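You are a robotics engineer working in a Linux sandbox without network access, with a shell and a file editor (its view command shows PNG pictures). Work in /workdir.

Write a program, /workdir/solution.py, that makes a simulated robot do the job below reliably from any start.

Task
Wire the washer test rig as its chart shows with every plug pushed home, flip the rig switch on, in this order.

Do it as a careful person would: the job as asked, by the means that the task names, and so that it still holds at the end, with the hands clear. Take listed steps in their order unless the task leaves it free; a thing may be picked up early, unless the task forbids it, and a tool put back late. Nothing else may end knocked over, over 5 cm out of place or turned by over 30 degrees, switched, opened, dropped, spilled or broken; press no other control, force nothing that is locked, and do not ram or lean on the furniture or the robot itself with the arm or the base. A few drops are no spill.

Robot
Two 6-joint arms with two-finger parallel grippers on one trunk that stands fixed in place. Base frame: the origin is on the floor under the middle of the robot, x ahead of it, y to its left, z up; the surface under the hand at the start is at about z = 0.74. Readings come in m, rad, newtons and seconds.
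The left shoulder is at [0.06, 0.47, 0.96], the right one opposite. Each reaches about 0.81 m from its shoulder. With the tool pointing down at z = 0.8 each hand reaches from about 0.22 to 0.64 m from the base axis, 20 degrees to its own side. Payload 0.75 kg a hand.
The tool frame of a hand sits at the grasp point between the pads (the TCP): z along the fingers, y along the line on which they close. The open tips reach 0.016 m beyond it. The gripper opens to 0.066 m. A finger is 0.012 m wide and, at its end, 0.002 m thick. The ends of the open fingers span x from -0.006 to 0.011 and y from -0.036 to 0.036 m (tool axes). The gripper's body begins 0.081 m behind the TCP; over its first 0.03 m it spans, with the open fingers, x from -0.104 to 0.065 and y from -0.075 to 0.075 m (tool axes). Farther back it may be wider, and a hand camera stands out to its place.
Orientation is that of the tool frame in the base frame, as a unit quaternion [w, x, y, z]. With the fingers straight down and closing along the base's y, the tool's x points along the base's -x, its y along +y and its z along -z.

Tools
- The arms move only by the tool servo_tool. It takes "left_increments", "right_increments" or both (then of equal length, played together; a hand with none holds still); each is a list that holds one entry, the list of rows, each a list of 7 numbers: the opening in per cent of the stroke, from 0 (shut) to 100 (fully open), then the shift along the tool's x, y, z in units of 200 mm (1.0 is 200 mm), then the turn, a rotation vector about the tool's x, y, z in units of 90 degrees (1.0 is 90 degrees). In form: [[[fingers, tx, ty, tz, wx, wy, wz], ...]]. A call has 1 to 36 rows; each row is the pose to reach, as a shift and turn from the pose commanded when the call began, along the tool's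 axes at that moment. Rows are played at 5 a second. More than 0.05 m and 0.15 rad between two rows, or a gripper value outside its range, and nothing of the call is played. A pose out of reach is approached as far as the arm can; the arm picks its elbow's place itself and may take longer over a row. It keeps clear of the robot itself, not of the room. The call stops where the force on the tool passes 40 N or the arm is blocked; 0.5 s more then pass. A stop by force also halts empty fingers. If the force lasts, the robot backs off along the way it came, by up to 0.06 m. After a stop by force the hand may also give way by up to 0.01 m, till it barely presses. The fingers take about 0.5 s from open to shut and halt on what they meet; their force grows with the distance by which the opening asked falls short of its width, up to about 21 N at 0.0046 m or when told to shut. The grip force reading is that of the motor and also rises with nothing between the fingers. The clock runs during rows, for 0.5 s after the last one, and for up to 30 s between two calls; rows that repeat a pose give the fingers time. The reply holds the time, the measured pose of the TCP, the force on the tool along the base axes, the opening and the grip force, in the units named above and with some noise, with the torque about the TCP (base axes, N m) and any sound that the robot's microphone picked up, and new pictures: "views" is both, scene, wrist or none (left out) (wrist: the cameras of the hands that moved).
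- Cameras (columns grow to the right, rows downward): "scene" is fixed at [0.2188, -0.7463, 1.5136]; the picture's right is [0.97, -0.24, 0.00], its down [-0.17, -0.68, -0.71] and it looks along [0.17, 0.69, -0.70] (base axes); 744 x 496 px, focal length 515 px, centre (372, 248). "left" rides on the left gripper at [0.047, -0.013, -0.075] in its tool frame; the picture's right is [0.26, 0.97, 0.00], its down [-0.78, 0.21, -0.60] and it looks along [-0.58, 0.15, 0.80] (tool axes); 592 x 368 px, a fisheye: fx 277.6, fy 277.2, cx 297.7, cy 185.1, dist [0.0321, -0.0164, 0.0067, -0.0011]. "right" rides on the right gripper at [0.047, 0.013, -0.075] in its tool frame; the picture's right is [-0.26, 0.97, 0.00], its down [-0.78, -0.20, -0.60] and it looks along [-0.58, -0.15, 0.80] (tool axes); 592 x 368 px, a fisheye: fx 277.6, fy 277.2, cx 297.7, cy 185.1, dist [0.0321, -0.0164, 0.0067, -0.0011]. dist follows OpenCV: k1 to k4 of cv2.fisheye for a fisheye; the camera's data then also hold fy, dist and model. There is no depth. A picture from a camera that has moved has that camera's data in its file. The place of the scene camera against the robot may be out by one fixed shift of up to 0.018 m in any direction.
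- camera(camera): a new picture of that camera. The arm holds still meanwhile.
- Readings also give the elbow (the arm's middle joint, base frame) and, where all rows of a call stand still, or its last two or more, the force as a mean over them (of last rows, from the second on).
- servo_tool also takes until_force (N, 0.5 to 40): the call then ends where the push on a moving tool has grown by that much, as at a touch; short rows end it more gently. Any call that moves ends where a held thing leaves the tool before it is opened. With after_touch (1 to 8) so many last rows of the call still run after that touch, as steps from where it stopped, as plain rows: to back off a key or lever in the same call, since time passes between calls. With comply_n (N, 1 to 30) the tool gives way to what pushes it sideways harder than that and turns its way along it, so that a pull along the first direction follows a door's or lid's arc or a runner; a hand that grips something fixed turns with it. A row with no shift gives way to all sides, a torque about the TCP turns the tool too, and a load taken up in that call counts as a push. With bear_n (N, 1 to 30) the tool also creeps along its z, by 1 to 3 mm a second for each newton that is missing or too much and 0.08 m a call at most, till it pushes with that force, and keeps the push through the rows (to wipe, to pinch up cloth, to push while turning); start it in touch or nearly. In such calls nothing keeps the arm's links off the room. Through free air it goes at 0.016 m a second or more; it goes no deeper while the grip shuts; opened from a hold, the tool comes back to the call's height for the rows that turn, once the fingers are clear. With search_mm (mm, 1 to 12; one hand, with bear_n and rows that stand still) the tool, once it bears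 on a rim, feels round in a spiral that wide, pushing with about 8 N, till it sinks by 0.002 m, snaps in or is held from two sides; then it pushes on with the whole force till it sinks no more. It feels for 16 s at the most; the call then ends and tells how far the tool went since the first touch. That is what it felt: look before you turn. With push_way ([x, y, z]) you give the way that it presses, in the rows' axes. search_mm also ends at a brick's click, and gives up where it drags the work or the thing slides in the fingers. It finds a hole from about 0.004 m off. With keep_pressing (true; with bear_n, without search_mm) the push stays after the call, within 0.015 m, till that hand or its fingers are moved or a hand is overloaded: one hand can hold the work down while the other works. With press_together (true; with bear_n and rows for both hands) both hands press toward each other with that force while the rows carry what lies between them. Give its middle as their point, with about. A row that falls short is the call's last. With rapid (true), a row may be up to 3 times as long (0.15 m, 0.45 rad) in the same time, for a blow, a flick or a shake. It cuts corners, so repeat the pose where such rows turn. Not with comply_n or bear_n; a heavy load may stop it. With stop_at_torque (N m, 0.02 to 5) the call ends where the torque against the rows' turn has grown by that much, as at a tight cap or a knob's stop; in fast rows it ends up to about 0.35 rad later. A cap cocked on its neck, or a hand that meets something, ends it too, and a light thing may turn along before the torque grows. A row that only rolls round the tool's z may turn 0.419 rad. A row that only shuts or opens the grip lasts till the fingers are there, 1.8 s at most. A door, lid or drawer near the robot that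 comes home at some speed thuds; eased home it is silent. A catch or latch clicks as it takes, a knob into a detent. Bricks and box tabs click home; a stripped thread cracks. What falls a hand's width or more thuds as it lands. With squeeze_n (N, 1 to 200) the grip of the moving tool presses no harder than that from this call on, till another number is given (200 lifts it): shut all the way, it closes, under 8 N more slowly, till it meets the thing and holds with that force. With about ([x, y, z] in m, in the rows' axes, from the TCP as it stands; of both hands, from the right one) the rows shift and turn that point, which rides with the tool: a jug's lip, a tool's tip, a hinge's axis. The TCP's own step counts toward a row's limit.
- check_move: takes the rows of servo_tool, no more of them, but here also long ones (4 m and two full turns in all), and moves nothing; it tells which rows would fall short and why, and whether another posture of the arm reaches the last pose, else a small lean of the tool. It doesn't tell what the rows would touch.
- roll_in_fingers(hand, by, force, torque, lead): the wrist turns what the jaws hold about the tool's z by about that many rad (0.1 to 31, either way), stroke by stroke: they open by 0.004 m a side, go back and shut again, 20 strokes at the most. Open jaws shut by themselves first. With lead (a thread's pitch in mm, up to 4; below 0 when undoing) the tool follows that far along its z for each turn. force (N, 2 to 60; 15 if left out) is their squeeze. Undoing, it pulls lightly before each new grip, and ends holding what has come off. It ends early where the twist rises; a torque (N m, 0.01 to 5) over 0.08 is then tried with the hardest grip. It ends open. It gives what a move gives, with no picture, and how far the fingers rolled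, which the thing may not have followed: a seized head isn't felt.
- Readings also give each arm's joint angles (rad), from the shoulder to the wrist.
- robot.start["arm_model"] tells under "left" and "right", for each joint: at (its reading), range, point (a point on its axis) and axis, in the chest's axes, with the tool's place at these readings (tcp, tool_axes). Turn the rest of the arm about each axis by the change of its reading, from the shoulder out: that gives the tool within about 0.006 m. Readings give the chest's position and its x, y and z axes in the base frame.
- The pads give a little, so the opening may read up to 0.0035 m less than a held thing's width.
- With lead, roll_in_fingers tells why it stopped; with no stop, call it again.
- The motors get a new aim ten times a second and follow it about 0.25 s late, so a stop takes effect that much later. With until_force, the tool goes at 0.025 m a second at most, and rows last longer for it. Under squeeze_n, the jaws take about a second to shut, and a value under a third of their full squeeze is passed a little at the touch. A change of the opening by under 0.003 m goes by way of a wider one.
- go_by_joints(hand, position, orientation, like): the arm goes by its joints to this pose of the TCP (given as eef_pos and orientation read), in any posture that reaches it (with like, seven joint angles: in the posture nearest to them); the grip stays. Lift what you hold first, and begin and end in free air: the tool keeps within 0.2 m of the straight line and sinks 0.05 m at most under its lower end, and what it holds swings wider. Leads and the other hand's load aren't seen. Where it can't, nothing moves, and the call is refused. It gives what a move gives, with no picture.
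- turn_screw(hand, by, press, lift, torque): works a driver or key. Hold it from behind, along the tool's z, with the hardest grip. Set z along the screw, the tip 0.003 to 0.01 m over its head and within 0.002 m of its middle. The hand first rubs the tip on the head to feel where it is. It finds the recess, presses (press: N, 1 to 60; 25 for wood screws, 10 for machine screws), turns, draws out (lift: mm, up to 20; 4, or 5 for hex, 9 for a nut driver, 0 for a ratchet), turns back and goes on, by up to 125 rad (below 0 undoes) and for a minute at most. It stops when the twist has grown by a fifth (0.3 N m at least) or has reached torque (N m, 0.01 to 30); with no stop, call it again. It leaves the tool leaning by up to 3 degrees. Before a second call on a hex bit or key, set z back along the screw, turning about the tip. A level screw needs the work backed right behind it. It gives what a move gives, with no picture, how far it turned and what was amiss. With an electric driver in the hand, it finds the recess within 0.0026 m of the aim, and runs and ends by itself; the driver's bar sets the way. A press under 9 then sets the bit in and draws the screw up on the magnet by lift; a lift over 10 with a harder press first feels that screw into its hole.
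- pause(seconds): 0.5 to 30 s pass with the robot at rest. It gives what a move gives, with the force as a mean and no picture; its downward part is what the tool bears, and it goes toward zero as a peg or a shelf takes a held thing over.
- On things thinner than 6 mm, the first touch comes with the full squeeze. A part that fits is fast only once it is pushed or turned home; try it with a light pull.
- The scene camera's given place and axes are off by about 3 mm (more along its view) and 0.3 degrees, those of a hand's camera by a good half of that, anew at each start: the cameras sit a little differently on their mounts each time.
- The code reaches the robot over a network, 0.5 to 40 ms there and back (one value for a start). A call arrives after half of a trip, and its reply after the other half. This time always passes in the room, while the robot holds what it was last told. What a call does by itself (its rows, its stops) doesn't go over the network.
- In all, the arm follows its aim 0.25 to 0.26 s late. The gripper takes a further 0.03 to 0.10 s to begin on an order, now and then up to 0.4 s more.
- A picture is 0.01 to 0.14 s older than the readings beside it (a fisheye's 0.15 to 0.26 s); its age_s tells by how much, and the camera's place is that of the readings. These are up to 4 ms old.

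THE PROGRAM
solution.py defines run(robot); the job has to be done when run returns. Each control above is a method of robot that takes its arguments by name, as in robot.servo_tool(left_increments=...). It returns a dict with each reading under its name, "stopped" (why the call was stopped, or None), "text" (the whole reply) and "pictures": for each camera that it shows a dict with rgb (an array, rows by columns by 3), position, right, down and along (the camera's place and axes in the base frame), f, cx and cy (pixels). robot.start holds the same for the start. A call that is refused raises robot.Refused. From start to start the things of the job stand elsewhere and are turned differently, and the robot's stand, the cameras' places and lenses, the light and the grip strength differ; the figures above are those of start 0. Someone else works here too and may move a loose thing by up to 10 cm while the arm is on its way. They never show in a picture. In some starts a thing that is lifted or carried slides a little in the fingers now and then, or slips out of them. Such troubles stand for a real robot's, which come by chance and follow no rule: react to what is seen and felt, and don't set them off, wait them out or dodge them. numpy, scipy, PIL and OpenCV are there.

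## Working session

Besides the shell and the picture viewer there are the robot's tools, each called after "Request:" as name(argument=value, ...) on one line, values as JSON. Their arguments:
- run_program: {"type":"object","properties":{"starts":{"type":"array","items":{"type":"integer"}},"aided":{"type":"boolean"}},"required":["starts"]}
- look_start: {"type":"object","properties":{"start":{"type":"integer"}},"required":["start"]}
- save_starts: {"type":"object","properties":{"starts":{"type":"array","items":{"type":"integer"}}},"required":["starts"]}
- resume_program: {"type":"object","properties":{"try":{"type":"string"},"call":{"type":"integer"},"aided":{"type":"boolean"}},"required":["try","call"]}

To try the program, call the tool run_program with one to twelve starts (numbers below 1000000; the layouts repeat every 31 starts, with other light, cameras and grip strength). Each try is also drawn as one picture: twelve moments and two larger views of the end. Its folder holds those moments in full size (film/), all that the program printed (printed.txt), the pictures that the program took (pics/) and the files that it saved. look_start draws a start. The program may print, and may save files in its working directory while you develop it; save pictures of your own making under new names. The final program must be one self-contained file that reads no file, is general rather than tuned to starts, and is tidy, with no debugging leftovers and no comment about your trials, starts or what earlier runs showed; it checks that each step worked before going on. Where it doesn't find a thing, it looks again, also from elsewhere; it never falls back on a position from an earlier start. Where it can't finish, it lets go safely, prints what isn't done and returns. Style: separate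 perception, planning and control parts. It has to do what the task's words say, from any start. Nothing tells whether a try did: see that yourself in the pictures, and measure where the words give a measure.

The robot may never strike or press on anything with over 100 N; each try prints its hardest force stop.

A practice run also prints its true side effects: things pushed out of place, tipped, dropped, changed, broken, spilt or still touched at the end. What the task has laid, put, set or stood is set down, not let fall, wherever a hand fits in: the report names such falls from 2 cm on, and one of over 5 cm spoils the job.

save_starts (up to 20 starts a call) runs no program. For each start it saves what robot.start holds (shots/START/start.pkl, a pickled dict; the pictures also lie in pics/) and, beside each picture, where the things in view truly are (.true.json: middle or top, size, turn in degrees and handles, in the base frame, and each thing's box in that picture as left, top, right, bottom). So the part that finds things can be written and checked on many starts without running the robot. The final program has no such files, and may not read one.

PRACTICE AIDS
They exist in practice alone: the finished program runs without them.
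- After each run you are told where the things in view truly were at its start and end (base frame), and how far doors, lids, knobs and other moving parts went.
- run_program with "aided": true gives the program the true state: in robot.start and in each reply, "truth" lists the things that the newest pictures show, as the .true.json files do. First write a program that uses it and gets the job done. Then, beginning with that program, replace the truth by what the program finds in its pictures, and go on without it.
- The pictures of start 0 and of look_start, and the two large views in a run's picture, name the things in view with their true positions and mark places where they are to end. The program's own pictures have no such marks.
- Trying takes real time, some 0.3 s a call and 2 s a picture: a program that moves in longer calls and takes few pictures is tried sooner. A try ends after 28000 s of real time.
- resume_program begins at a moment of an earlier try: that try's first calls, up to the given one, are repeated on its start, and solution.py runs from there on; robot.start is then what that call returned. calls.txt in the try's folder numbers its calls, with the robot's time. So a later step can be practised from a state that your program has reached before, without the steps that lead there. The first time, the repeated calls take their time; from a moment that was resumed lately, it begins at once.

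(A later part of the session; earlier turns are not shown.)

```bash
cd /workdir; ls; ls src runs; wc -l src/*.py; cat src/p0_head.py src/p2_rig.py
```

```text
D6.pkl
__pycache__
an10.py
an11.py
an5.py
an6.py
an7.py
an8.py
an9.py
build.sh
dbg.py
exp_base.py
fing.py
fitfont.py
geo.py
glob0.py
kin0.py
loc0.py
ml.py
ml6.py
mont.py
ortho0.py
ortho1.py
pics
poses6.pkl
proxy.py
rig0.pkl
rigs0.pkl
runs
sfm.py
shots
solution.py
src
start0
t1.py
t2.py
v
views6.pkl
runs:
003_start0
004_start0
005_start1
006_start14
006_start2
006_start22
006_start5
007_start2
008_start2

src:
__pycache__
font.py
p0_head.py
p1_font.py
p2_rig.py
p3_plug.py
p6_arm.py
p7_tmp.py
wire.py
   53 src/font.py
  135 src/p0_head.py
   56 src/p1_font.py
  329 src/p2_rig.py
  197 src/p3_plug.py
   99 src/p6_arm.py
   28 src/p7_tmp.py
  844 src/wire.py
 1741 total
"""Wire the washer test rig as its chart shows, then flip its switch on.

The hand cameras find the rig by its lettering, and the same sightings calibrate the arms.
Poses are 4x4 matrices.  Unless said otherwise they are in the rig's frame: the origin is on the
bench under the middle of the rig's front, x points into the rig, y to the left and z up.
A plug's frame sits in the middle of its body, with x toward its nose and y across its width.
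"""
import itertools
import re
from dataclasses import dataclass

import cv2
import numpy as np
from numpy.linalg import inv, norm
from PIL import Image, ImageDraw
from scipy.spatial.transform import Rotation

# ======================================================================================
# Shapes of the things (m)
# ======================================================================================
BENCH_Z = 0.74
SOCKET_Z = 0.046
FRONT_Z = (0.016, 0.086)
CONTROLLER_HALF = 0.135
CONTROLLER_SOCKETS = {letter: 0.110 - 0.044 * i for i, letter in enumerate("ABCDEF")}
PLATE_SOCKETS = (0.395, 0.295, 0.195, -0.195, -0.295, -0.395)
PLATE_HALF = 0.040
BOARD_FRONT = -0.012
PART_NAMES = ("DOOR LOCK", "DRAIN PUMP", "HEAT SENSOR", "INLET VALVE", "LEVEL SWITCH", "MOTOR")
HUES = {"RED": 1.5, "ORANGE": 25, "YELLOW": 50, "GREEN": 130, "BLUE": 220, "PURPLE": 278}

PLUG_HALF = np.array([0.014, 0.010, 0.008])
PLUG_ROUNDING = 0.0023
NOSE_LENGTH = 0.012
BOOT_RADIUS = 0.004
NOSE_TIP = np.array([PLUG_HALF[0] + NOSE_LENGTH, 0, 0])

FINGERTIP = np.array([0.004, 0, 0.016])
FINGERTIP_HALF = 0.005
FULL_OPENING = 0.066


class Trouble(Exception):
    """A step did not work."""


# ======================================================================================
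# Geometry
# ======================================================================================
def pose(position=(0, 0, 0), turn=(0, 0, 0)):
    """A pose from a position and a rotation vector or matrix."""
    result = np.eye(4)
    result[:3, 3] = position
    result[:3, :3] = turn if np.ndim(turn) == 2 else Rotation.from_rotvec(turn).as_matrix()
    return result


def apply(frame, points):
    return np.asarray(points) @ frame[:3, :3].T + frame[:3, 3]


def twist(frame):
    """Shift and rotation vector of a pose; the inverse of step()."""
    return np.r_[frame[:3, 3], Rotation.from_matrix(frame[:3, :3]).as_rotvec()]


def step(motion):
    return pose(motion[:3], motion[3:])


def unit(vectors):
    return vectors / (norm(vectors, axis=-1, keepdims=True) + 1e-12)


def axes_pose(position, axes):
    """A pose from its origin and its three, slightly rounded, axes."""
    return pose(position, Rotation.from_matrix(np.transpose(axes)).as_matrix())


def hand_pose(position, tilt, yaw=0.0):
    """The tool with its fingers down, leaning `tilt` degrees toward the heading `yaw`."""
    lean = Rotation.from_euler("ZY", [yaw, -tilt], degrees=True).as_matrix()
    return pose(position, lean @ np.diag([-1.0, 1.0, -1.0]))


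def heading(frame):
    """Direction of a frame's x axis on the bench, in degrees."""
    return np.degrees(np.arctan2(frame[1, 0], frame[0, 0]))


def turn_rates(points, axes, about):
    """Twists (6 x n) of the frame `about`, in its own axes, for unit turns round the given lines."""
    own = about[:3, :3]
    return np.c_[np.cross(axes, about[:3, 3] - points) @ own, axes @ own].T


class Chain:
    """Forward and inverse kinematics of one arm, in the base frame."""

    def __init__(self, start, hand):
        model = start["arm_model"][hand]
        chest = axes_pose(start["chest position"], start["chest axes"])
        self.used = [i for i, axis in enumerate(model["axis"]) if norm(axis) > 0.5]
        self.axes = unit(np.array(model["axis"])[self.used]) @ chest[:3, :3].T
        self.points = apply(chest, np.array(model["point"])[self.used])
        self.rest = np.array(model["at"])[self.used]
        self.low, self.high = np.array(model["range"])[self.used].T
        self.rest_tool = chest @ axes_pose(model["tcp"], model["tool_axes"])

    def lines(self, joints):
        """The tool's pose, and a point and the direction of each joint's axis."""
        turns = Rotation.from_rotvec(self.axes * (joints - self.rest)[:, None]).as_matrix()
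        moved, points, axes = np.eye(4), [], []
        for point, axis, turn in zip(self.points, self.axes, turns):
            points.append(apply(moved, point))
            axes.append(moved[:3, :3] @ axis)
            moved = moved @ pose(point - turn @ point, turn)
        return moved @ self.rest_tool, np.array(points), np.array(axes)

    def tool(self, joints):
        return self.lines(joints)[0]

    def solve(self, goal, guess):
        """Joint angles near `guess` that put the tool at `goal`, or None."""
        joints = np.array(guess, float)
        for _ in range(40):
            tool, points, axes = self.lines(joints)
            error = twist(inv(tool) @ goal)
            if norm(error) < 1e-5:
                return joints
            change = np.linalg.lstsq(turn_rates(points, axes, tool), error, rcond=1e-3)[0]
            joints += change * min(1, 0.3 / np.abs(change).max())
        return None


# ======================================================================================
# Perception: pictures, and the rig's front in them
# ======================================================================================
class View:
    """One picture of a hand's fisheye camera; `pose` is set once the rig is known."""

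    def __init__(self, picture):
        self.rgb = picture["rgb"]
        self.grey = cv2.cvtColor(self.rgb, cv2.COLOR_RGB2GRAY).astype(np.float32)
        self.focal = np.array([picture["f"], picture["fy"]])
        self.centre = np.array([picture["cx"], picture["cy"]])
        self.distortion = picture["dist"]
        self.read = axes_pose(picture["position"], [picture[k] for k in ("right", "down", "along")])
        self.pose = None
        self.white = None

    def _stretch(self, angle):
        return 1 + sum(k * angle ** (2 * i + 2) for i, k in enumerate(self.distortion))

    def pixels(self, points):
        """Pixels of points given in the camera's own frame."""
        radius = np.hypot(points[..., 0], points[..., 1]) + 1e-12
        angle = np.arctan2(radius, points[..., 2])
        return points[..., :2] * (angle * self._stretch(angle) / radius)[..., None] * self.focal + self.centre

    def project(self, points):
        return self.pixels(apply(inv(self.pose), points))

    def rays(self, pixels):
        """Unit directions, in the rig's frame, that the pixels look along."""
        offset = (np.asarray(pixels) - self.centre) / self.focal
        angle = radius = norm(offset, axis=-1, keepdims=True)
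        for _ in range(5):
            angle = radius / self._stretch(angle)
        return np.concatenate([unit(offset) * np.sin(angle), np.cos(angle)], -1) @ self.pose[:3, :3].T

    def pixel_rates(self, points):
        """Pixels of camera-frame points, and how they move (n x 2 x 6) as the camera does."""
        here = self.pixels(points)
        moved = [self.pixels(apply(step(-1e-6 * motion), points)) for motion in np.eye(6)]
        return here, (np.stack(moved, -1) - here[..., None]) / 1e-6

    def shows(self, pixels, margin=1):
        size = np.array(self.grey.shape[::-1])
        in_frame = ((pixels > margin) & (pixels < size - 1 - margin)).all(-1)
        return in_frame & (norm(pixels - self.centre, axis=-1) < size[0] / 2 - margin)


def sample(image, pixels):
    """An image's values at a grid or a list of pixels."""
    grid = pixels.reshape(-1, pixels.shape[-2], 2).astype(np.float32)
    return cv2.remap(image, grid, None, cv2.INTER_CUBIC).reshape(pixels.shape[:-1] + image.shape[2:])


ART_SCALE = 10000
ART_BORDER = 100
DARK_PAINT, LIGHT_PAINT, INK = 0.25, 0.8, 0.1


@dataclass
class Mark:
    """A patch of the rig's front: its middle, its half size and a drawing with a border round it."""
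    at: np.ndarray
    half: np.ndarray
    art: np.ndarray


def make_mark(y, z, art, margin):
    half = (np.array(art.shape[::-1]) / 2 - ART_BORDER) / ART_SCALE + margin
    return Mark(np.array([0, y, z]), half, art.astype(np.float32))


def socket_mark(y, paint):
    art = np.pad(np.full((94, 134), INK), 5, constant_values=0.42)
    return make_mark(y, SOCKET_Z, np.pad(art, ART_BORDER, constant_values=paint), 0.0025)


def word_marks(word, y, z, height, ink, paint, pieces):
    art = np.pad(paint + (ink - paint) * lettering(word, height * ART_SCALE), ART_BORDER, constant_values=paint)
    width = art.shape[1] - 2 * ART_BORDER
    cuts = np.linspace(0, width, pieces + 1).astype(int)
    return [make_mark(y + (width - a - b) / 2 / ART_SCALE, z, art[:, a:b + 2 * ART_BORDER], 0.0018)
            for a, b in zip(cuts, cuts[1:])]


def label_marks(name, y, pieces=2):
    """A part's name as it is printed on its plate, in one line or two."""
    words = name.split()
    if len(words) == 1:
        return word_marks(name, y, SOCKET_Z + 0.0262, 0.0116, INK, LIGHT_PAINT, 2 * pieces - 1)
    return [mark for word, above in zip(words, (0.0323, 0.0200))
            for mark in word_marks(word, y, SOCKET_Z + above, 0.0077, INK, LIGHT_PAINT, pieces)]


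def plain_marks():
    """What every such rig shows: the sockets and the controller's letters."""
    marks = [socket_mark(y, LIGHT_PAINT) for y in PLATE_SOCKETS]
    for letter, y in CONTROLLER_SOCKETS.items():
        marks.append(socket_mark(y, DARK_PAINT))
        marks += word_marks(letter, y, SOCKET_Z + 0.0262, 0.0156, LIGHT_PAINT, DARK_PAINT, 1)
    return marks


def peak(scores):
    """Place (to a fraction of a cell) and value of a score map's best, or None if it is on the rim."""
    _, best, _, (x, y) = cv2.minMaxLoc(scores)
    if not (0 < x < scores.shape[1] - 1 and 0 < y < scores.shape[0] - 1):
        return None
    near = scores[y - 1:y + 2, x - 1:x + 2]
    mixed = (near[0, 0] + near[2, 2] - near[0, 2] - near[2, 0]) / 4
    curve = np.array([[near[1] @ [1, -2, 1], mixed], [mixed, near[:, 1] @ [1, -2, 1]]])
    if np.linalg.det(curve) < 1e-7:
        return None
    slope = np.array([near[1, 2] - near[1, 0], near[2, 1] - near[0, 1]]) / 2
    return np.array([x, y]) - np.clip(np.linalg.solve(curve, slope), -1, 1), best


def match_mark(view, mark, radius):
    """Seek a mark within `radius` pixels of where it is expected: (pixel, likeness) or None."""
    probes = view.project(mark.at - [[0, 0, 0], [0, 0.001, 0], [0, 0, 0.001]])
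    scale = (probes[1:] - probes[0]).T * 1000
    if not view.shows(probes[0], 4) or np.linalg.svd(scale)[1][1] < 200:
        return None
    cell = 0.8 / norm(scale, axis=0)
    half = np.round(mark.half / cell).astype(int)
    if half.min() < 3:
        return None
    reach = np.minimum(np.ceil(radius * norm(inv(scale), axis=1) / cell), 60).astype(int) + 1
    across, down = np.meshgrid(*[np.arange(-n, n + 1) * size for n, size in zip(half + reach, cell)])
    seen = sample(view.grey, view.project(mark.at - np.stack([0 * across, across, down], -1)))

    zoom = cell * ART_SCALE
    art = cv2.GaussianBlur(mark.art, (0, 0), sigmaX=0.4 * zoom[0], sigmaY=0.4 * zoom[1])
    corner = (np.array(art.shape[::-1]) - 1) / 2 - (half + 4) * zoom
    art = cv2.warpAffine(art, np.c_[np.diag(zoom), corner], tuple(2 * half + 9),
                         flags=cv2.INTER_LINEAR | cv2.WARP_INVERSE_MAP, borderMode=cv2.BORDER_REPLICATE)
    spread = np.stack(np.meshgrid(np.arange(-4, 5), np.arange(-4, 5)), -1) @ (scale * cell).T
    lens_blur = np.exp(-(spread ** 2).sum(-1) / 0.72)
    art = cv2.filter2D(art, -1, lens_blur / lens_blur.sum())[4:-4, 4:-4]

    found = peak(cv2.matchTemplate(seen, art, cv2.TM_CCOEFF_NORMED))
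    return found and (view.project(mark.at - [0, *((found[0] - reach) * cell)]), found[1])


@dataclass
class Matches:
    """Marks found in a picture: their places on the rig, their pixels and the pixels' spread."""
    points: np.ndarray
    pixels: np.ndarray
    spread: np.ndarray

    def only(self, keep):
        return Matches(self.points[keep], self.pixels[keep], self.spread[keep])

    def misses(self, view):
        return norm(self.pixels - view.project(self.points), axis=1)


def fit_camera(view, expected, doubt, matches):
    """Move view.pose to agree with the matches and with the expected pose; returns the doubt left."""
    for turn in range(8):
        pixels, rates = view.pixel_rates(apply(inv(view.pose), matches.points))
        misses = matches.pixels - pixels
        weight = 1 / (matches.spread ** 2 + (turn > 1) * (misses ** 2).sum(1) / 4)
        known = inv(doubt) + np.einsum("n,nai,naj->ij", weight, rates, rates)
        pull = np.einsum("n,nai,na->i", weight, rates, misses) - inv(doubt) @ twist(inv(expected) @ view.pose)
        view.pose = view.pose @ step(np.linalg.solve(known, pull))
    return inv(known)


def agreeing(view, doubt, matches):
    """The largest set of the matches that one move of the camera explains."""
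    pixels, rates = view.pixel_rates(apply(inv(view.pose), matches.points))
    misses = matches.pixels - pixels
    sets = []
    for pair in itertools.combinations_with_replacement(np.argsort(matches.spread)[:10], 2):
        both = rates[list(pair)].reshape(4, 6)
        move = doubt @ both.T @ inv(both @ doubt @ both.T + np.eye(4)) @ misses[list(pair)].ravel()
        sets.append(norm(misses - rates @ move, axis=1) < 3)
    return matches.only(max(sets, key=lambda keep: (1 / matches.spread[keep]).sum()))


def locate_camera(view, expected, doubt, marks):
    """Set view.pose from the marks, given a guess and its covariance; returns the good matches."""
    view.pose, left = expected, doubt
    points = np.array([mark.at for mark in marks])
    for turn in range(3):
        rates = view.pixel_rates(apply(inv(view.pose), points))[1]
        radii = np.clip(3 * np.sqrt(np.einsum("nai,ij,naj->n", rates, left, rates)), 2, 35)
        found = [match_mark(view, mark, radius) for mark, radius in zip(marks, radii)]
        good = [i for i, match in enumerate(found) if match and match[1] > 0.75]
        matches = Matches(points[good], np.array([found[i][0] for i in good]).reshape(-1, 2),
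                          np.array([1.6 - 1.5 * found[i][1] for i in good]))
        if not good:
            view.pose = expected
            break
        if turn == 0:
            matches = agreeing(view, doubt, matches)
            matches.spread *= 3
        left = fit_camera(view, expected, doubt, matches)
    return matches.only(matches.misses(view) < 0.8)


def fine_detail(log_image):
    return np.tanh(4 * (cv2.GaussianBlur(log_image, (0, 0), 1) - cv2.GaussianBlur(log_image, (0, 0), 4)))


def front_drawing(marks, cell):
    """The whole front of the rig, drawn coarsely; returns it with its upper left corner (y, z)."""
    fine, left, top = cell / 4, 0.45, FRONT_Z[1] + 0.002
    y, z = np.meshgrid(np.arange(left, -left, -fine), np.arange(top, FRONT_Z[0] - 0.002, -fine))
    drawing = np.full(y.shape, 0.35, np.float32)
    boxes = (z > FRONT_Z[0]) & (z < FRONT_Z[1])
    drawing[boxes & (np.abs(y) < CONTROLLER_HALF)] = DARK_PAINT
    for middle in PLATE_SOCKETS:
        drawing[boxes & (np.abs(y - middle) < PLATE_HALF)] = LIGHT_PAINT
    for mark in marks:
        on = (np.abs(y - mark.at[1]) < mark.half[0]) & (np.abs(z - mark.at[2]) < mark.half[1])
        rows = mark.art.shape[0] / 2 - (z[on] - mark.at[2]) * ART_SCALE
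        columns = mark.art.shape[1] / 2 - (y[on] - mark.at[1]) * ART_SCALE
        drawing[on] = mark.art[rows.astype(int), columns.astype(int)]
    coarse = cv2.resize(drawing, None, fx=0.25, fy=0.25, interpolation=cv2.INTER_AREA)
    return fine_detail(np.log(coarse)), np.array([left, top])


def search_rig(view, marks):
    """Sweep upright planes in front of the robot for the rig; sets view.pose, returns the matches."""
    cell, left, top = 0.002, 0.75, FRONT_Z[1] + 0.022
    drawing, corner = front_drawing(marks, cell)
    log_grey = np.log(cv2.GaussianBlur(view.grey, (0, 0), 0.6) + 15)
    y, z = np.meshgrid(np.arange(left, -left, -cell), np.arange(top, FRONT_Z[0] - 0.022, -cell))
    wall = np.stack([0 * y, y, z], -1).astype(np.float32)
    guesses = []
    for x, yaw in itertools.product(np.arange(0.42, 0.66, 0.015), np.radians(np.arange(-20, 21, 2))):
        plane = pose([x, 0, BENCH_Z], [0, 0, yaw])
        pixels = view.pixels(apply((inv(view.read) @ plane).astype(np.float32), wall))
        seen = fine_detail(sample(log_grey, pixels)) * view.shows(pixels, 6)
        _, score, _, place = cv2.minMaxLoc(cv2.matchTemplate(seen, drawing, cv2.TM_CCORR))
        guesses.append((score, plane @ pose([0, *([left, top] - corner - np.array(place) * cell)])))
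    results = []
    for _, rig in sorted(guesses, key=lambda guess: -guess[0])[:8]:
        matches = locate_camera(view, inv(rig) @ view.read, np.diag([0.012] * 3 + [0.04] * 3) ** 2, marks)
        results.append((matches, view.pose))
    matches, view.pose = max(results, key=lambda result: len(result[0].points))
    return matches


def read_label(view, y):
    """The name on the plate at `y`, or None if this picture doesn't tell."""
    scores = {}
    for name in PART_NAMES:
        found = [match_mark(view, mark, 1.5) for mark in label_marks(name, y, pieces=1)]
        scores[name] = min(match[1] if match else 0 for match in found)
    best, second = sorted(scores, key=scores.get, reverse=True)[:2]
    return best if scores[best] > max(0.85, scores[second] + 0.1) else None


class Calibration:
    """Where the rig stands and how each arm's readings are off, fitted to all sightings of the rig.

    The unknowns: the rig's x, y, z and yaw, and for each arm six joint offsets and the twist of
    its camera on the mount.
    """
    ARM_SPREAD = [0.02, 0.01, 0.01, 0.08, 0.08, 0.08] + [0.002] * 3 + [0.004] * 3
    PICTURE_DOUBT = np.diag([0.0003] * 3 + [0.0012] * 3) ** 2
    MEMORY = 60

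    def __init__(self, chains):
        self.chains = chains
        self.slots = {hand: 4 + 12 * i + np.arange(12) for i, hand in enumerate(chains)}
        self.spread = np.array([0.3, 0.3, 0.003, 0.3] + self.ARM_SPREAD * len(chains))
        self.prior = np.r_[0.5, 0, BENCH_Z, np.zeros(len(self.spread) - 3)]
        self.values = self.prior.copy()
        self.doubt = np.diag(self.spread ** 2)
        self.sightings = []

    @property
    def rig(self):
        """The rig's pose in the base frame."""
        return pose(self.values[:3], [0, 0, self.values[3]])

    def offsets(self, hand):
        return self.values[self.slots[hand][:6]]

    def tool(self, hand, joints):
        """Where the tool truly is at these joint readings."""
        return inv(self.rig) @ self.chains[hand].tool(joints + self.offsets(hand))

    def camera(self, hand, joints, view):
        """Where the camera truly is, and how that changes (6 x n) with the unknowns."""
        chain, slot = self.chains[hand], self.slots[hand]
        tool, points, axes = chain.lines(joints + self.offsets(hand))
        camera = tool @ inv(chain.tool(joints)) @ view.read @ step(self.values[slot[6:]])
        rates = np.zeros((6, len(self.values)))
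        rates[:3, :3] = -camera[:3, :3].T
        rates[:, 3:4] = -turn_rates(self.values[None, :3], np.eye(3)[2:], camera)
        rates[:, slot] = np.c_[turn_rates(points, axes, camera), np.eye(6)]
        return inv(self.rig) @ camera, rates

    def expect(self, hand, joints, view):
        """The camera's likely pose and its covariance."""
        camera, rates = self.camera(hand, joints, view)
        return camera, rates @ self.doubt @ rates.T + 4 * self.PICTURE_DOUBT

    def add(self, hand, joints, view, matches):
        """Take in a picture whose pose was fitted to these matches."""
        pixels, rates = view.pixel_rates(apply(inv(view.pose), matches.points))
        rates = rates.reshape(-1, 6)
        weight = inv(np.diag(np.repeat(matches.spread, 2) ** 2) + rates @ self.PICTURE_DOUBT @ rates.T)
        pull = rates.T @ weight @ (matches.pixels - pixels).ravel()
        self.sightings.append((hand, joints, view, view.pose, rates.T @ weight @ rates, pull))
        self.sightings = self.sightings[-self.MEMORY:]
        self._refit()

    def _refit(self):
        for _ in range(10):
            known = np.diag(self.spread ** -2)
            total = (self.prior - self.values) / self.spread ** 2
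            for hand, joints, view, fitted, strength, pull in self.sightings:
                camera, rates = self.camera(hand, joints, view)
                known += rates.T @ strength @ rates
                total += rates.T @ (pull - strength @ twist(inv(fitted) @ camera))
            self.doubt = inv(known)
            change = self.doubt @ total
            self.values += change
            if np.abs(change).max() < 0.002:
                break
```

```bash
cd /workdir; cat src/p3_plug.py src/p6_arm.py src/p7_tmp.py
```

```text
# ======================================================================================
# Perception: plugs
# ======================================================================================
def bench_white(view):
    """The colour that grey has in this picture, taken from the bench; None if too little shows."""
    x, y = np.meshgrid(np.arange(-0.18, -0.02, 0.006), np.arange(-0.5, 0.5, 0.006))
    pixels = view.project(np.c_[x.ravel(), y.ravel(), 0 * x.ravel()])
    columns, rows = pixels[view.shows(pixels)].astype(int).T
    colours = view.rgb[rows, columns].astype(np.float32)
    top = colours.max(1)
    colours = colours[(top > 60) & (top < 250) & (colours.min(1) > 0.6 * top)]
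    return np.median(colours / colours.mean(1, keepdims=True), 0) if len(colours) > 50 else None


def colour_mask(view, colour):
    """1 where the picture has a lead's colour, else 0."""
    balanced = cv2.GaussianBlur(view.rgb / view.white, (0, 0), 0.6).astype(np.float32)
    hue, saturation, value = cv2.split(cv2.cvtColor(balanced, cv2.COLOR_RGB2HSV))
    gaps = {name: np.abs((hue - middle + 180) % 360 - 180) for name, middle in HUES.items()}
    nearest = (gaps[colour] <= np.min(list(gaps.values()), 0)) & (gaps[colour] < 25)
    return (nearest & (saturation > 0.38) & (saturation * value > 9)).astype(np.float32)


def colour_strength(view, colour):
    """How much of a lead's colour each pixel holds; 0 for greys."""
    pure = cv2.cvtColor(np.float32([[[HUES[colour], 1, 1]]]), cv2.COLOR_HSV2RGB)[0, 0]
    return (view.rgb / view.white @ unit(pure - pure.mean())).astype(np.float32)


def plug_outline(eye, boot=True):
    """The rim of a plug's coloured body as seen from `eye`, all in the plug's frame.

    Returns points, the directions that lead out of the colour there, and the rim's own directions.
    """
    core = PLUG_HALF - PLUG_ROUNDING
    points, outward, along = [], [], []
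    for a, b, c in ((0, 1, 2), (1, 2, 0), (2, 0, 1)):
        for sign_b, sign_c in itertools.product((-1, 1), repeat=2):
            corner = np.zeros(3)
            corner[[b, c]] = sign_b * core[b], sign_c * core[c]
            normal = unit(np.cross(np.eye(3)[a], corner - eye))
            normal *= np.sign(normal[b] * sign_b)
            if normal[c] * sign_c > 0:
                for place in np.linspace(-core[a], core[a], int(core[a] / 0.0007)):
                    points.append(corner + np.eye(3)[a] * place + PLUG_ROUNDING * normal)
                    outward.append(normal)
                    along.append(np.eye(3)[a])
    points, outward, along = np.array(points), np.array(outward), np.array(along)
    if not boot or eye[0] > -PLUG_HALF[0]:
        return points, outward, along
    tail = np.outer(PLUG_HALF[0] + np.linspace(0, 0.025, 12), [-1, 0, 0])
    free = norm(np.cross(unit(points - eye)[:, None], tail - eye), axis=-1).min(1) > BOOT_RADIUS + 0.0004
    angles = np.arctan2(eye[2], eye[1]) + np.linspace(-1.2, 1.2, 12 if eye[0] < -0.035 else 0)
    ring = np.c_[0 * angles, np.cos(angles), np.sin(angles)]
    return (np.r_[points[free], BOOT_RADIUS * ring - [PLUG_HALF[0], 0, 0]], np.r_[outward[free], -ring],
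            np.r_[along[free], np.cross(ring, [1, 0, 0])])


def find_rim(view, strength, plug, reach):
    """Seek the colour's rim across a plug's expected outline.

    Returns the outline's points, the picture's normals there, the rim's pixels and which were found.
    """
    points, outward, along = plug_outline(apply(inv(plug), view.pose[:3, 3]))
    pixels = view.project(apply(plug, points))
    normals = unit(view.project(apply(plug, points + 1e-4 * along)) - pixels)[:, ::-1] * [1, -1]
    normals *= np.sign(((view.project(apply(plug, points + 1e-4 * outward)) - pixels) * normals).sum(1))[:, None]
    offsets = np.arange(-reach - 2, reach + 2.01, 0.25)
    profiles = sample(strength, pixels[:, None] + offsets[:, None] * normals[:, None])
    windows = np.lib.stride_tricks.sliding_window_view(profiles, 17, axis=1)
    inside, outside = windows[..., :3].mean(-1), windows[..., -3:].mean(-1)
    fall = np.maximum(inside - outside, 1e-3)
    sharpness = (windows[..., 6] - windows[..., 10]) / (fall + 6) * ((outside < 0.7 * inside) & (fall > 5))
    best = np.arange(len(points)), sharpness.argmax(1)
    covered = np.clip((windows[best] - outside[best][:, None]) / fall[best][:, None], 0, 1).sum(1)
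    rim = pixels + (offsets[best[1]] + (covered - 0.5) * 0.25)[:, None] * normals
    return points, normals, rim, (sharpness[best] > 0.15) & view.shows(rim, 3)


@dataclass
class Plug:
    """A plug as seen: `fit` is the share of its outline that the picture bears out."""
    colour: str
    pose: np.ndarray
    fit: float
    distance: float

    @property
    def at(self):
        return self.pose[:3, 3]


def fit_plug(view, colour, strength, guess, spread):
    """Fit a plug's outline to a picture; `spread` tells how far each part of its twist may stray."""
    plug = guess
    for reach in (4, 3, 2, 1.5):
        points, normals, rim, found = find_rim(view, strength, plug, reach)
        for _ in range(4):
            misses = ((rim - view.project(apply(plug, points))) * normals).sum(1)
            moved = [((rim - view.project(apply(plug @ step(1e-6 * motion), points))) * normals).sum(1)
                     for motion in np.eye(6)]
            rates = (misses - np.array(moved)).T / 1e-6
            weight = found / 0.5 ** 2 / (1 + (misses / (0.4 * reach)) ** 2) ** 2
            known = rates.T @ (rates * weight[:, None]) + np.diag(spread ** -2)
            pull = rates.T @ (weight * misses) - twist(inv(guess) @ plug) / spread ** 2
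            plug = plug @ step(np.linalg.solve(known, pull))
    return Plug(colour, plug, np.mean(found & (np.abs(misses) < 0.8)), norm(plug[:3, 3] - view.pose[:3, 3]))


def best_placing(view, mask, plugs, shifts):
    """Of some poses, each tried at some shifts, the one whose outline suits a mask best."""
    best = (-np.inf, None)
    for plug in plugs:
        points, outward, _ = plug_outline(apply(inv(plug), view.pose[:3, 3]), boot=False)
        inner, outer = (sample(mask, view.project(apply(plug, points[::2] + outward[::2] * side) + shifts[:, None]))
                        for side in (-0.0015, 0.0015))
        scores = (inner - outer).mean(1)
        if scores.max() > best[0]:
            best = scores.max(), pose(shifts[scores.argmax()]) @ plug
    return best[1]


def tail_evidence(view, mask, plug):
    """How much the rear end of a plug's pose looks like a tail: a black boot, then the cable."""
    boot = view.project(apply(plug, [[-0.021, 0, 0], [-0.024, 0, 0]]))
    beside = view.project(apply(plug, [[-0.022, 0.014, -0.008], [-0.022, -0.014, -0.008]]))
    cable = view.project(apply(plug, [[[x, y, -0.001] for y in np.arange(-0.003, 0.0031, 0.001)]
                                      for x in (-0.030, -0.033, -0.036)]))
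    darkness = 1 - sample(view.grey, boot).mean() / max(sample(view.grey, beside).max(), 1)
    uncoloured = view.shows(boot).all() and sample(mask, boot).max() < 0.5
    return uncoloured * (0.5 * np.clip(darkness, 0, 1) + sample(mask, cable).max(1).mean())


def grid_shifts(first, second, reach, size):
    steps = np.arange(-reach, reach + size / 2, size)
    return np.array([a * first + b * second for a in steps for b in steps])


LYING_SPREAD = np.array([0.01, 0.01, 0.001, 0.03, 0.03, 0.3])
HELD_SPREAD = np.array([0.006, 0.002, 0.004, 0.01, 0.15, 0.01])


def colour_lumps(view, mask):
    """Places on the bench where a colour is too thick to be a cable."""
    thickness = cv2.distanceTransform(mask.astype(np.uint8), cv2.DIST_L2, 5)
    rows, columns = np.nonzero(thickness > 1.5)
    rays = view.rays(np.c_[columns, rows])
    ranges = (view.pose[2, 3] - 0.010) / np.maximum(-rays[:, 2], 0.15)
    places = view.pose[:3, 3] + rays * ranges[:, None]
    radii = thickness[rows, columns] * ranges / view.focal[0]
    beside = np.abs(places[:, 1]) > max(PLATE_SOCKETS) + PLATE_HALF + 0.03
    radii *= (rays[:, 2] < -0.15) & (places[:, 0] < np.where(beside, 0.08, BOARD_FRONT - 0.006)) & (radii < 0.016)
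    radii *= norm(places[:, :2], axis=1) < 0.75
    lumps = []
    while len(radii) and radii.max() > 0.0048 and len(lumps) < 6:
        lumps.append(places[radii.argmax()])
        radii *= norm(places - lumps[-1], axis=1) > 0.022
    return lumps


def lying_plugs(view, colour):
    """The plugs of a colour that lie on the bench, flat or on a side."""
    mask, strength = colour_mask(view, colour), colour_strength(view, colour)
    shifts = grid_shifts(np.eye(3)[0], np.eye(3)[1], 0.009, 0.0015)
    plugs = []
    for x, y, _ in colour_lumps(view, mask):
        fits = []
        for height, roll, order in ((PLUG_HALF[2], 0, [0, 1, 2, 3, 4, 5]), (PLUG_HALF[1], 90, [0, 2, 1, 3, 5, 4])):
            turns = Rotation.from_euler("ZX", [[yaw, roll] for yaw in range(-90, 90, 15)], degrees=True)
            guess = best_placing(view, mask, [pose([x, y, height], turn) for turn in turns.as_matrix()], shifts)
            plug = fit_plug(view, colour, strength, guess, LYING_SPREAD[order])
            reverse = plug.pose @ pose(turn=np.pi * plug.pose[2, :3])
            if tail_evidence(view, mask, reverse) > tail_evidence(view, mask, plug.pose) + 0.5:
                plug = fit_plug(view, colour, strength, reverse, LYING_SPREAD[order])
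            fits.append(plug)
            if fits[0].fit > 0.85:
                break
        plug = fits[-1] if fits[-1].fit > fits[0].fit + 0.15 else fits[0]
        if plug.fit > 0.5 and all(norm(plug.at - other.at) > 0.015 for other in plugs):
            plugs.append(plug)
    return plugs


def held_plug(view, colour, expected):
    """The plug between the fingers, which may have slid or pivoted from where it is expected."""
    strength = colour_strength(view, colour)
    plug = fit_plug(view, colour, strength, expected, HELD_SPREAD)
    if plug.fit > 0.75:
        return plug
    mask = colour_mask(view, colour)
    shifts = grid_shifts(expected[:3, 0], expected[:3, 2], 0.012, 0.001)
    for pitch in np.radians([0, -12, 12, -25, 25, -40, 40]):
        guess = best_placing(view, mask, [expected @ pose(turn=[0, pitch, 0])], shifts)
        plug = max(plug, fit_plug(view, colour, strength, guess, HELD_SPREAD), key=lambda found: found.fit)
    return plug


# ======================================================================================
# Control: one arm
# ======================================================================================
class Arm:
    """Moves one arm to true poses, allowing for its calibration and for the friction in its joints.

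    A joint only turns once its command leads it by enough to beat the friction.  `lead` is the
    estimate of command minus reading, so that a joint that is to turn back is first told to cross
    that dead band.
    """
    DEAD_BAND = np.array([0.0025, 0.012, 0.006, 0.0025, 0.0027, 0.003])
    MAX_ROWS = 36

    def __init__(self, robot, hand, calibration):
        self.robot, self.hand, self.calibration = robot, hand, calibration
        self.chain = calibration.chains[hand]
        self.side = 1 if hand == "left" else -1
        self.grip = FULL_OPENING
        self.lead = np.zeros(6)
        self.note(robot.start)

    def note(self, reply):
        """Take in the readings of a reply; the tool's pose tells the joints more finely than they read."""
        self.reply = reply
        self.opening = reply[f"{self.hand}_opening"]
        self.force = np.array(reply[f"{self.hand}_force"])
        coarse = np.array(reply[f"{self.hand}_joint angles"])[self.chain.used]
        turn = Rotation.from_quat(np.roll(reply[f"{self.hand}_orientation"], -1)).as_matrix()
        tool, points, axes = self.chain.lines(coarse)
        trust = np.array([1e4] * 3 + [1.6e3] * 3)
        rates = turn_rates(points, axes, tool) * trust[:, None]
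        error = twist(inv(tool) @ pose(reply[f"{self.hand}_eef_pos"], turn)) * trust
        self.joints = coarse + np.linalg.solve(rates.T @ rates + 2e3 ** 2 * np.eye(6), rates.T @ error)

    @property
    def tool(self):
        return self.calibration.tool(self.hand, self.joints)

    def joints_for(self, goal, guess=None):
        """The joint readings at which the tool is truly at `goal`, or None if it can't get there."""
        offsets = self.calibration.offsets(self.hand)
        joints = self.chain.solve(self.calibration.rig @ goal, (self.joints if guess is None else guess) + offsets)
        return None if joints is None else joints - offsets

    def band(self, joints):
        """The leads at which each joint begins to turn down and up; the shoulder's grows with its load."""
        points = self.chain.lines(joints)[1]
        low = -self.DEAD_BAND.copy()
        low[1] = -0.002 - 0.078 * norm((points[2] + points[4])[:2] / 2 - points[1, :2])
        return low, self.DEAD_BAND

    def lead_for(self, joints, turn):
        low, high = self.band(joints)
        return np.where(turn > 0.0007, high, np.where(turn < -0.0007, low, np.clip(self.lead, low, high)))

    def play(self, aims, grip, **options):
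        """Send commands, given as joint angles, as the rows of one call."""
        origin = inv(self.chain.tool(self.joints + self.lead))
        rows = [[100 * grip / FULL_OPENING, *(twist(origin @ self.chain.tool(aim)) / ([0.2] * 3 + [np.pi / 2] * 3))]
                for aim in aims]
        self.note(self.robot.servo_tool(**{f"{self.hand}_increments": [np.array(rows).tolist()]}, **options))
        self.grip = grip
        self.lead = np.zeros(6) if self.reply["stopped"] else aims[-1] - self.joints
        return self.reply

    def move(self, *goals, grip=None, speed=0.15, hold=2, free=True, **options):
        """Go through poses, evenly in the joints, at `speed` (m/s); `free` says that nothing is touched."""
        grip = self.grip if grip is None else grip
        target, aims = self.joints, []
        for goal in goals:
            start, target = target, self.joints_for(goal, target)
            if target is None:
                raise Trouble(f"the {self.hand} arm can't reach a pose")
            change = twist(inv(self.chain.tool(start)) @ self.chain.tool(target))
            count = max(norm(change[:3]) * 5 / speed, norm(change[3:]) / 0.1, np.abs(target - start).max() / 0.15)
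            ends = [joints + self.lead_for(joints, target - start) for joints in (start, target)]
            aims += list(np.linspace(*ends, int(count) + 2)[1:])
        aims += aims[-1:] * hold
        while len(aims) > self.MAX_ROWS:
            if self.play(aims[:self.MAX_ROWS - 6], grip)["stopped"]:
                return self.reply
            aims = aims[self.MAX_ROWS - 6:]
        if not self.play(aims, grip, **options)["stopped"] and free:
            turned = self.joints - start
            self.lead = self.lead_for(self.joints, turned * (np.abs(turned) > 0.003))
        return self.reply

    def settle(self, goal, point=(0, 0, 0), within=0.0007, tries=6):
        """Correct until a point that rides with the tool is where `goal` puts it; returns the miss."""
        for attempt in range(tries + 1):
            miss = norm(apply(self.tool, point) - apply(goal, point))
            if miss < within or attempt == tries:
                return miss
            self.move(goal, speed=0.05, hold=1)

    def set_grip(self, grip, rows=4, **options):
        return self.play([self.joints + self.lead] * rows, grip, **options)


class Bench:
    def __init__(self, robot):
        self.robot = robot
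        self.calibration = Calibration({hand: Chain(robot.start, hand) for hand in ("left", "right")})
        self.arms = {hand: Arm(robot, hand, self.calibration) for hand in ("left", "right")}
        self.marks = plain_marks()
        self.parts = {}
        self.whites = {}

    def look(self, arm):
        if arm.hand not in arm.reply["pictures"]:
            arm.set_grip(arm.grip, 1, views="wrist")
        view = View(arm.reply["pictures"][arm.hand])
        if arm.hand in self.whites:
            matches = locate_camera(view, *self.calibration.expect(arm.hand, arm.joints, view), self.marks)
        else:
            matches = search_rig(view, self.marks)
        if len(matches.points):
            self.calibration.add(arm.hand, arm.joints, view, matches)
        for y in PLATE_SOCKETS:
            if y not in self.parts and (name := read_label(view, y)):
                self.parts[y] = name
                self.marks += label_marks(name, y)
        white = bench_white(view)
        view.white = self.whites[arm.hand] = self.whites.get(arm.hand) if white is None else white
        view.tool = view.pose @ inv(self.calibration.camera(arm.hand, arm.joints, view)[0]) @ arm.tool
        view.n = len(matches.points)
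        return view
```

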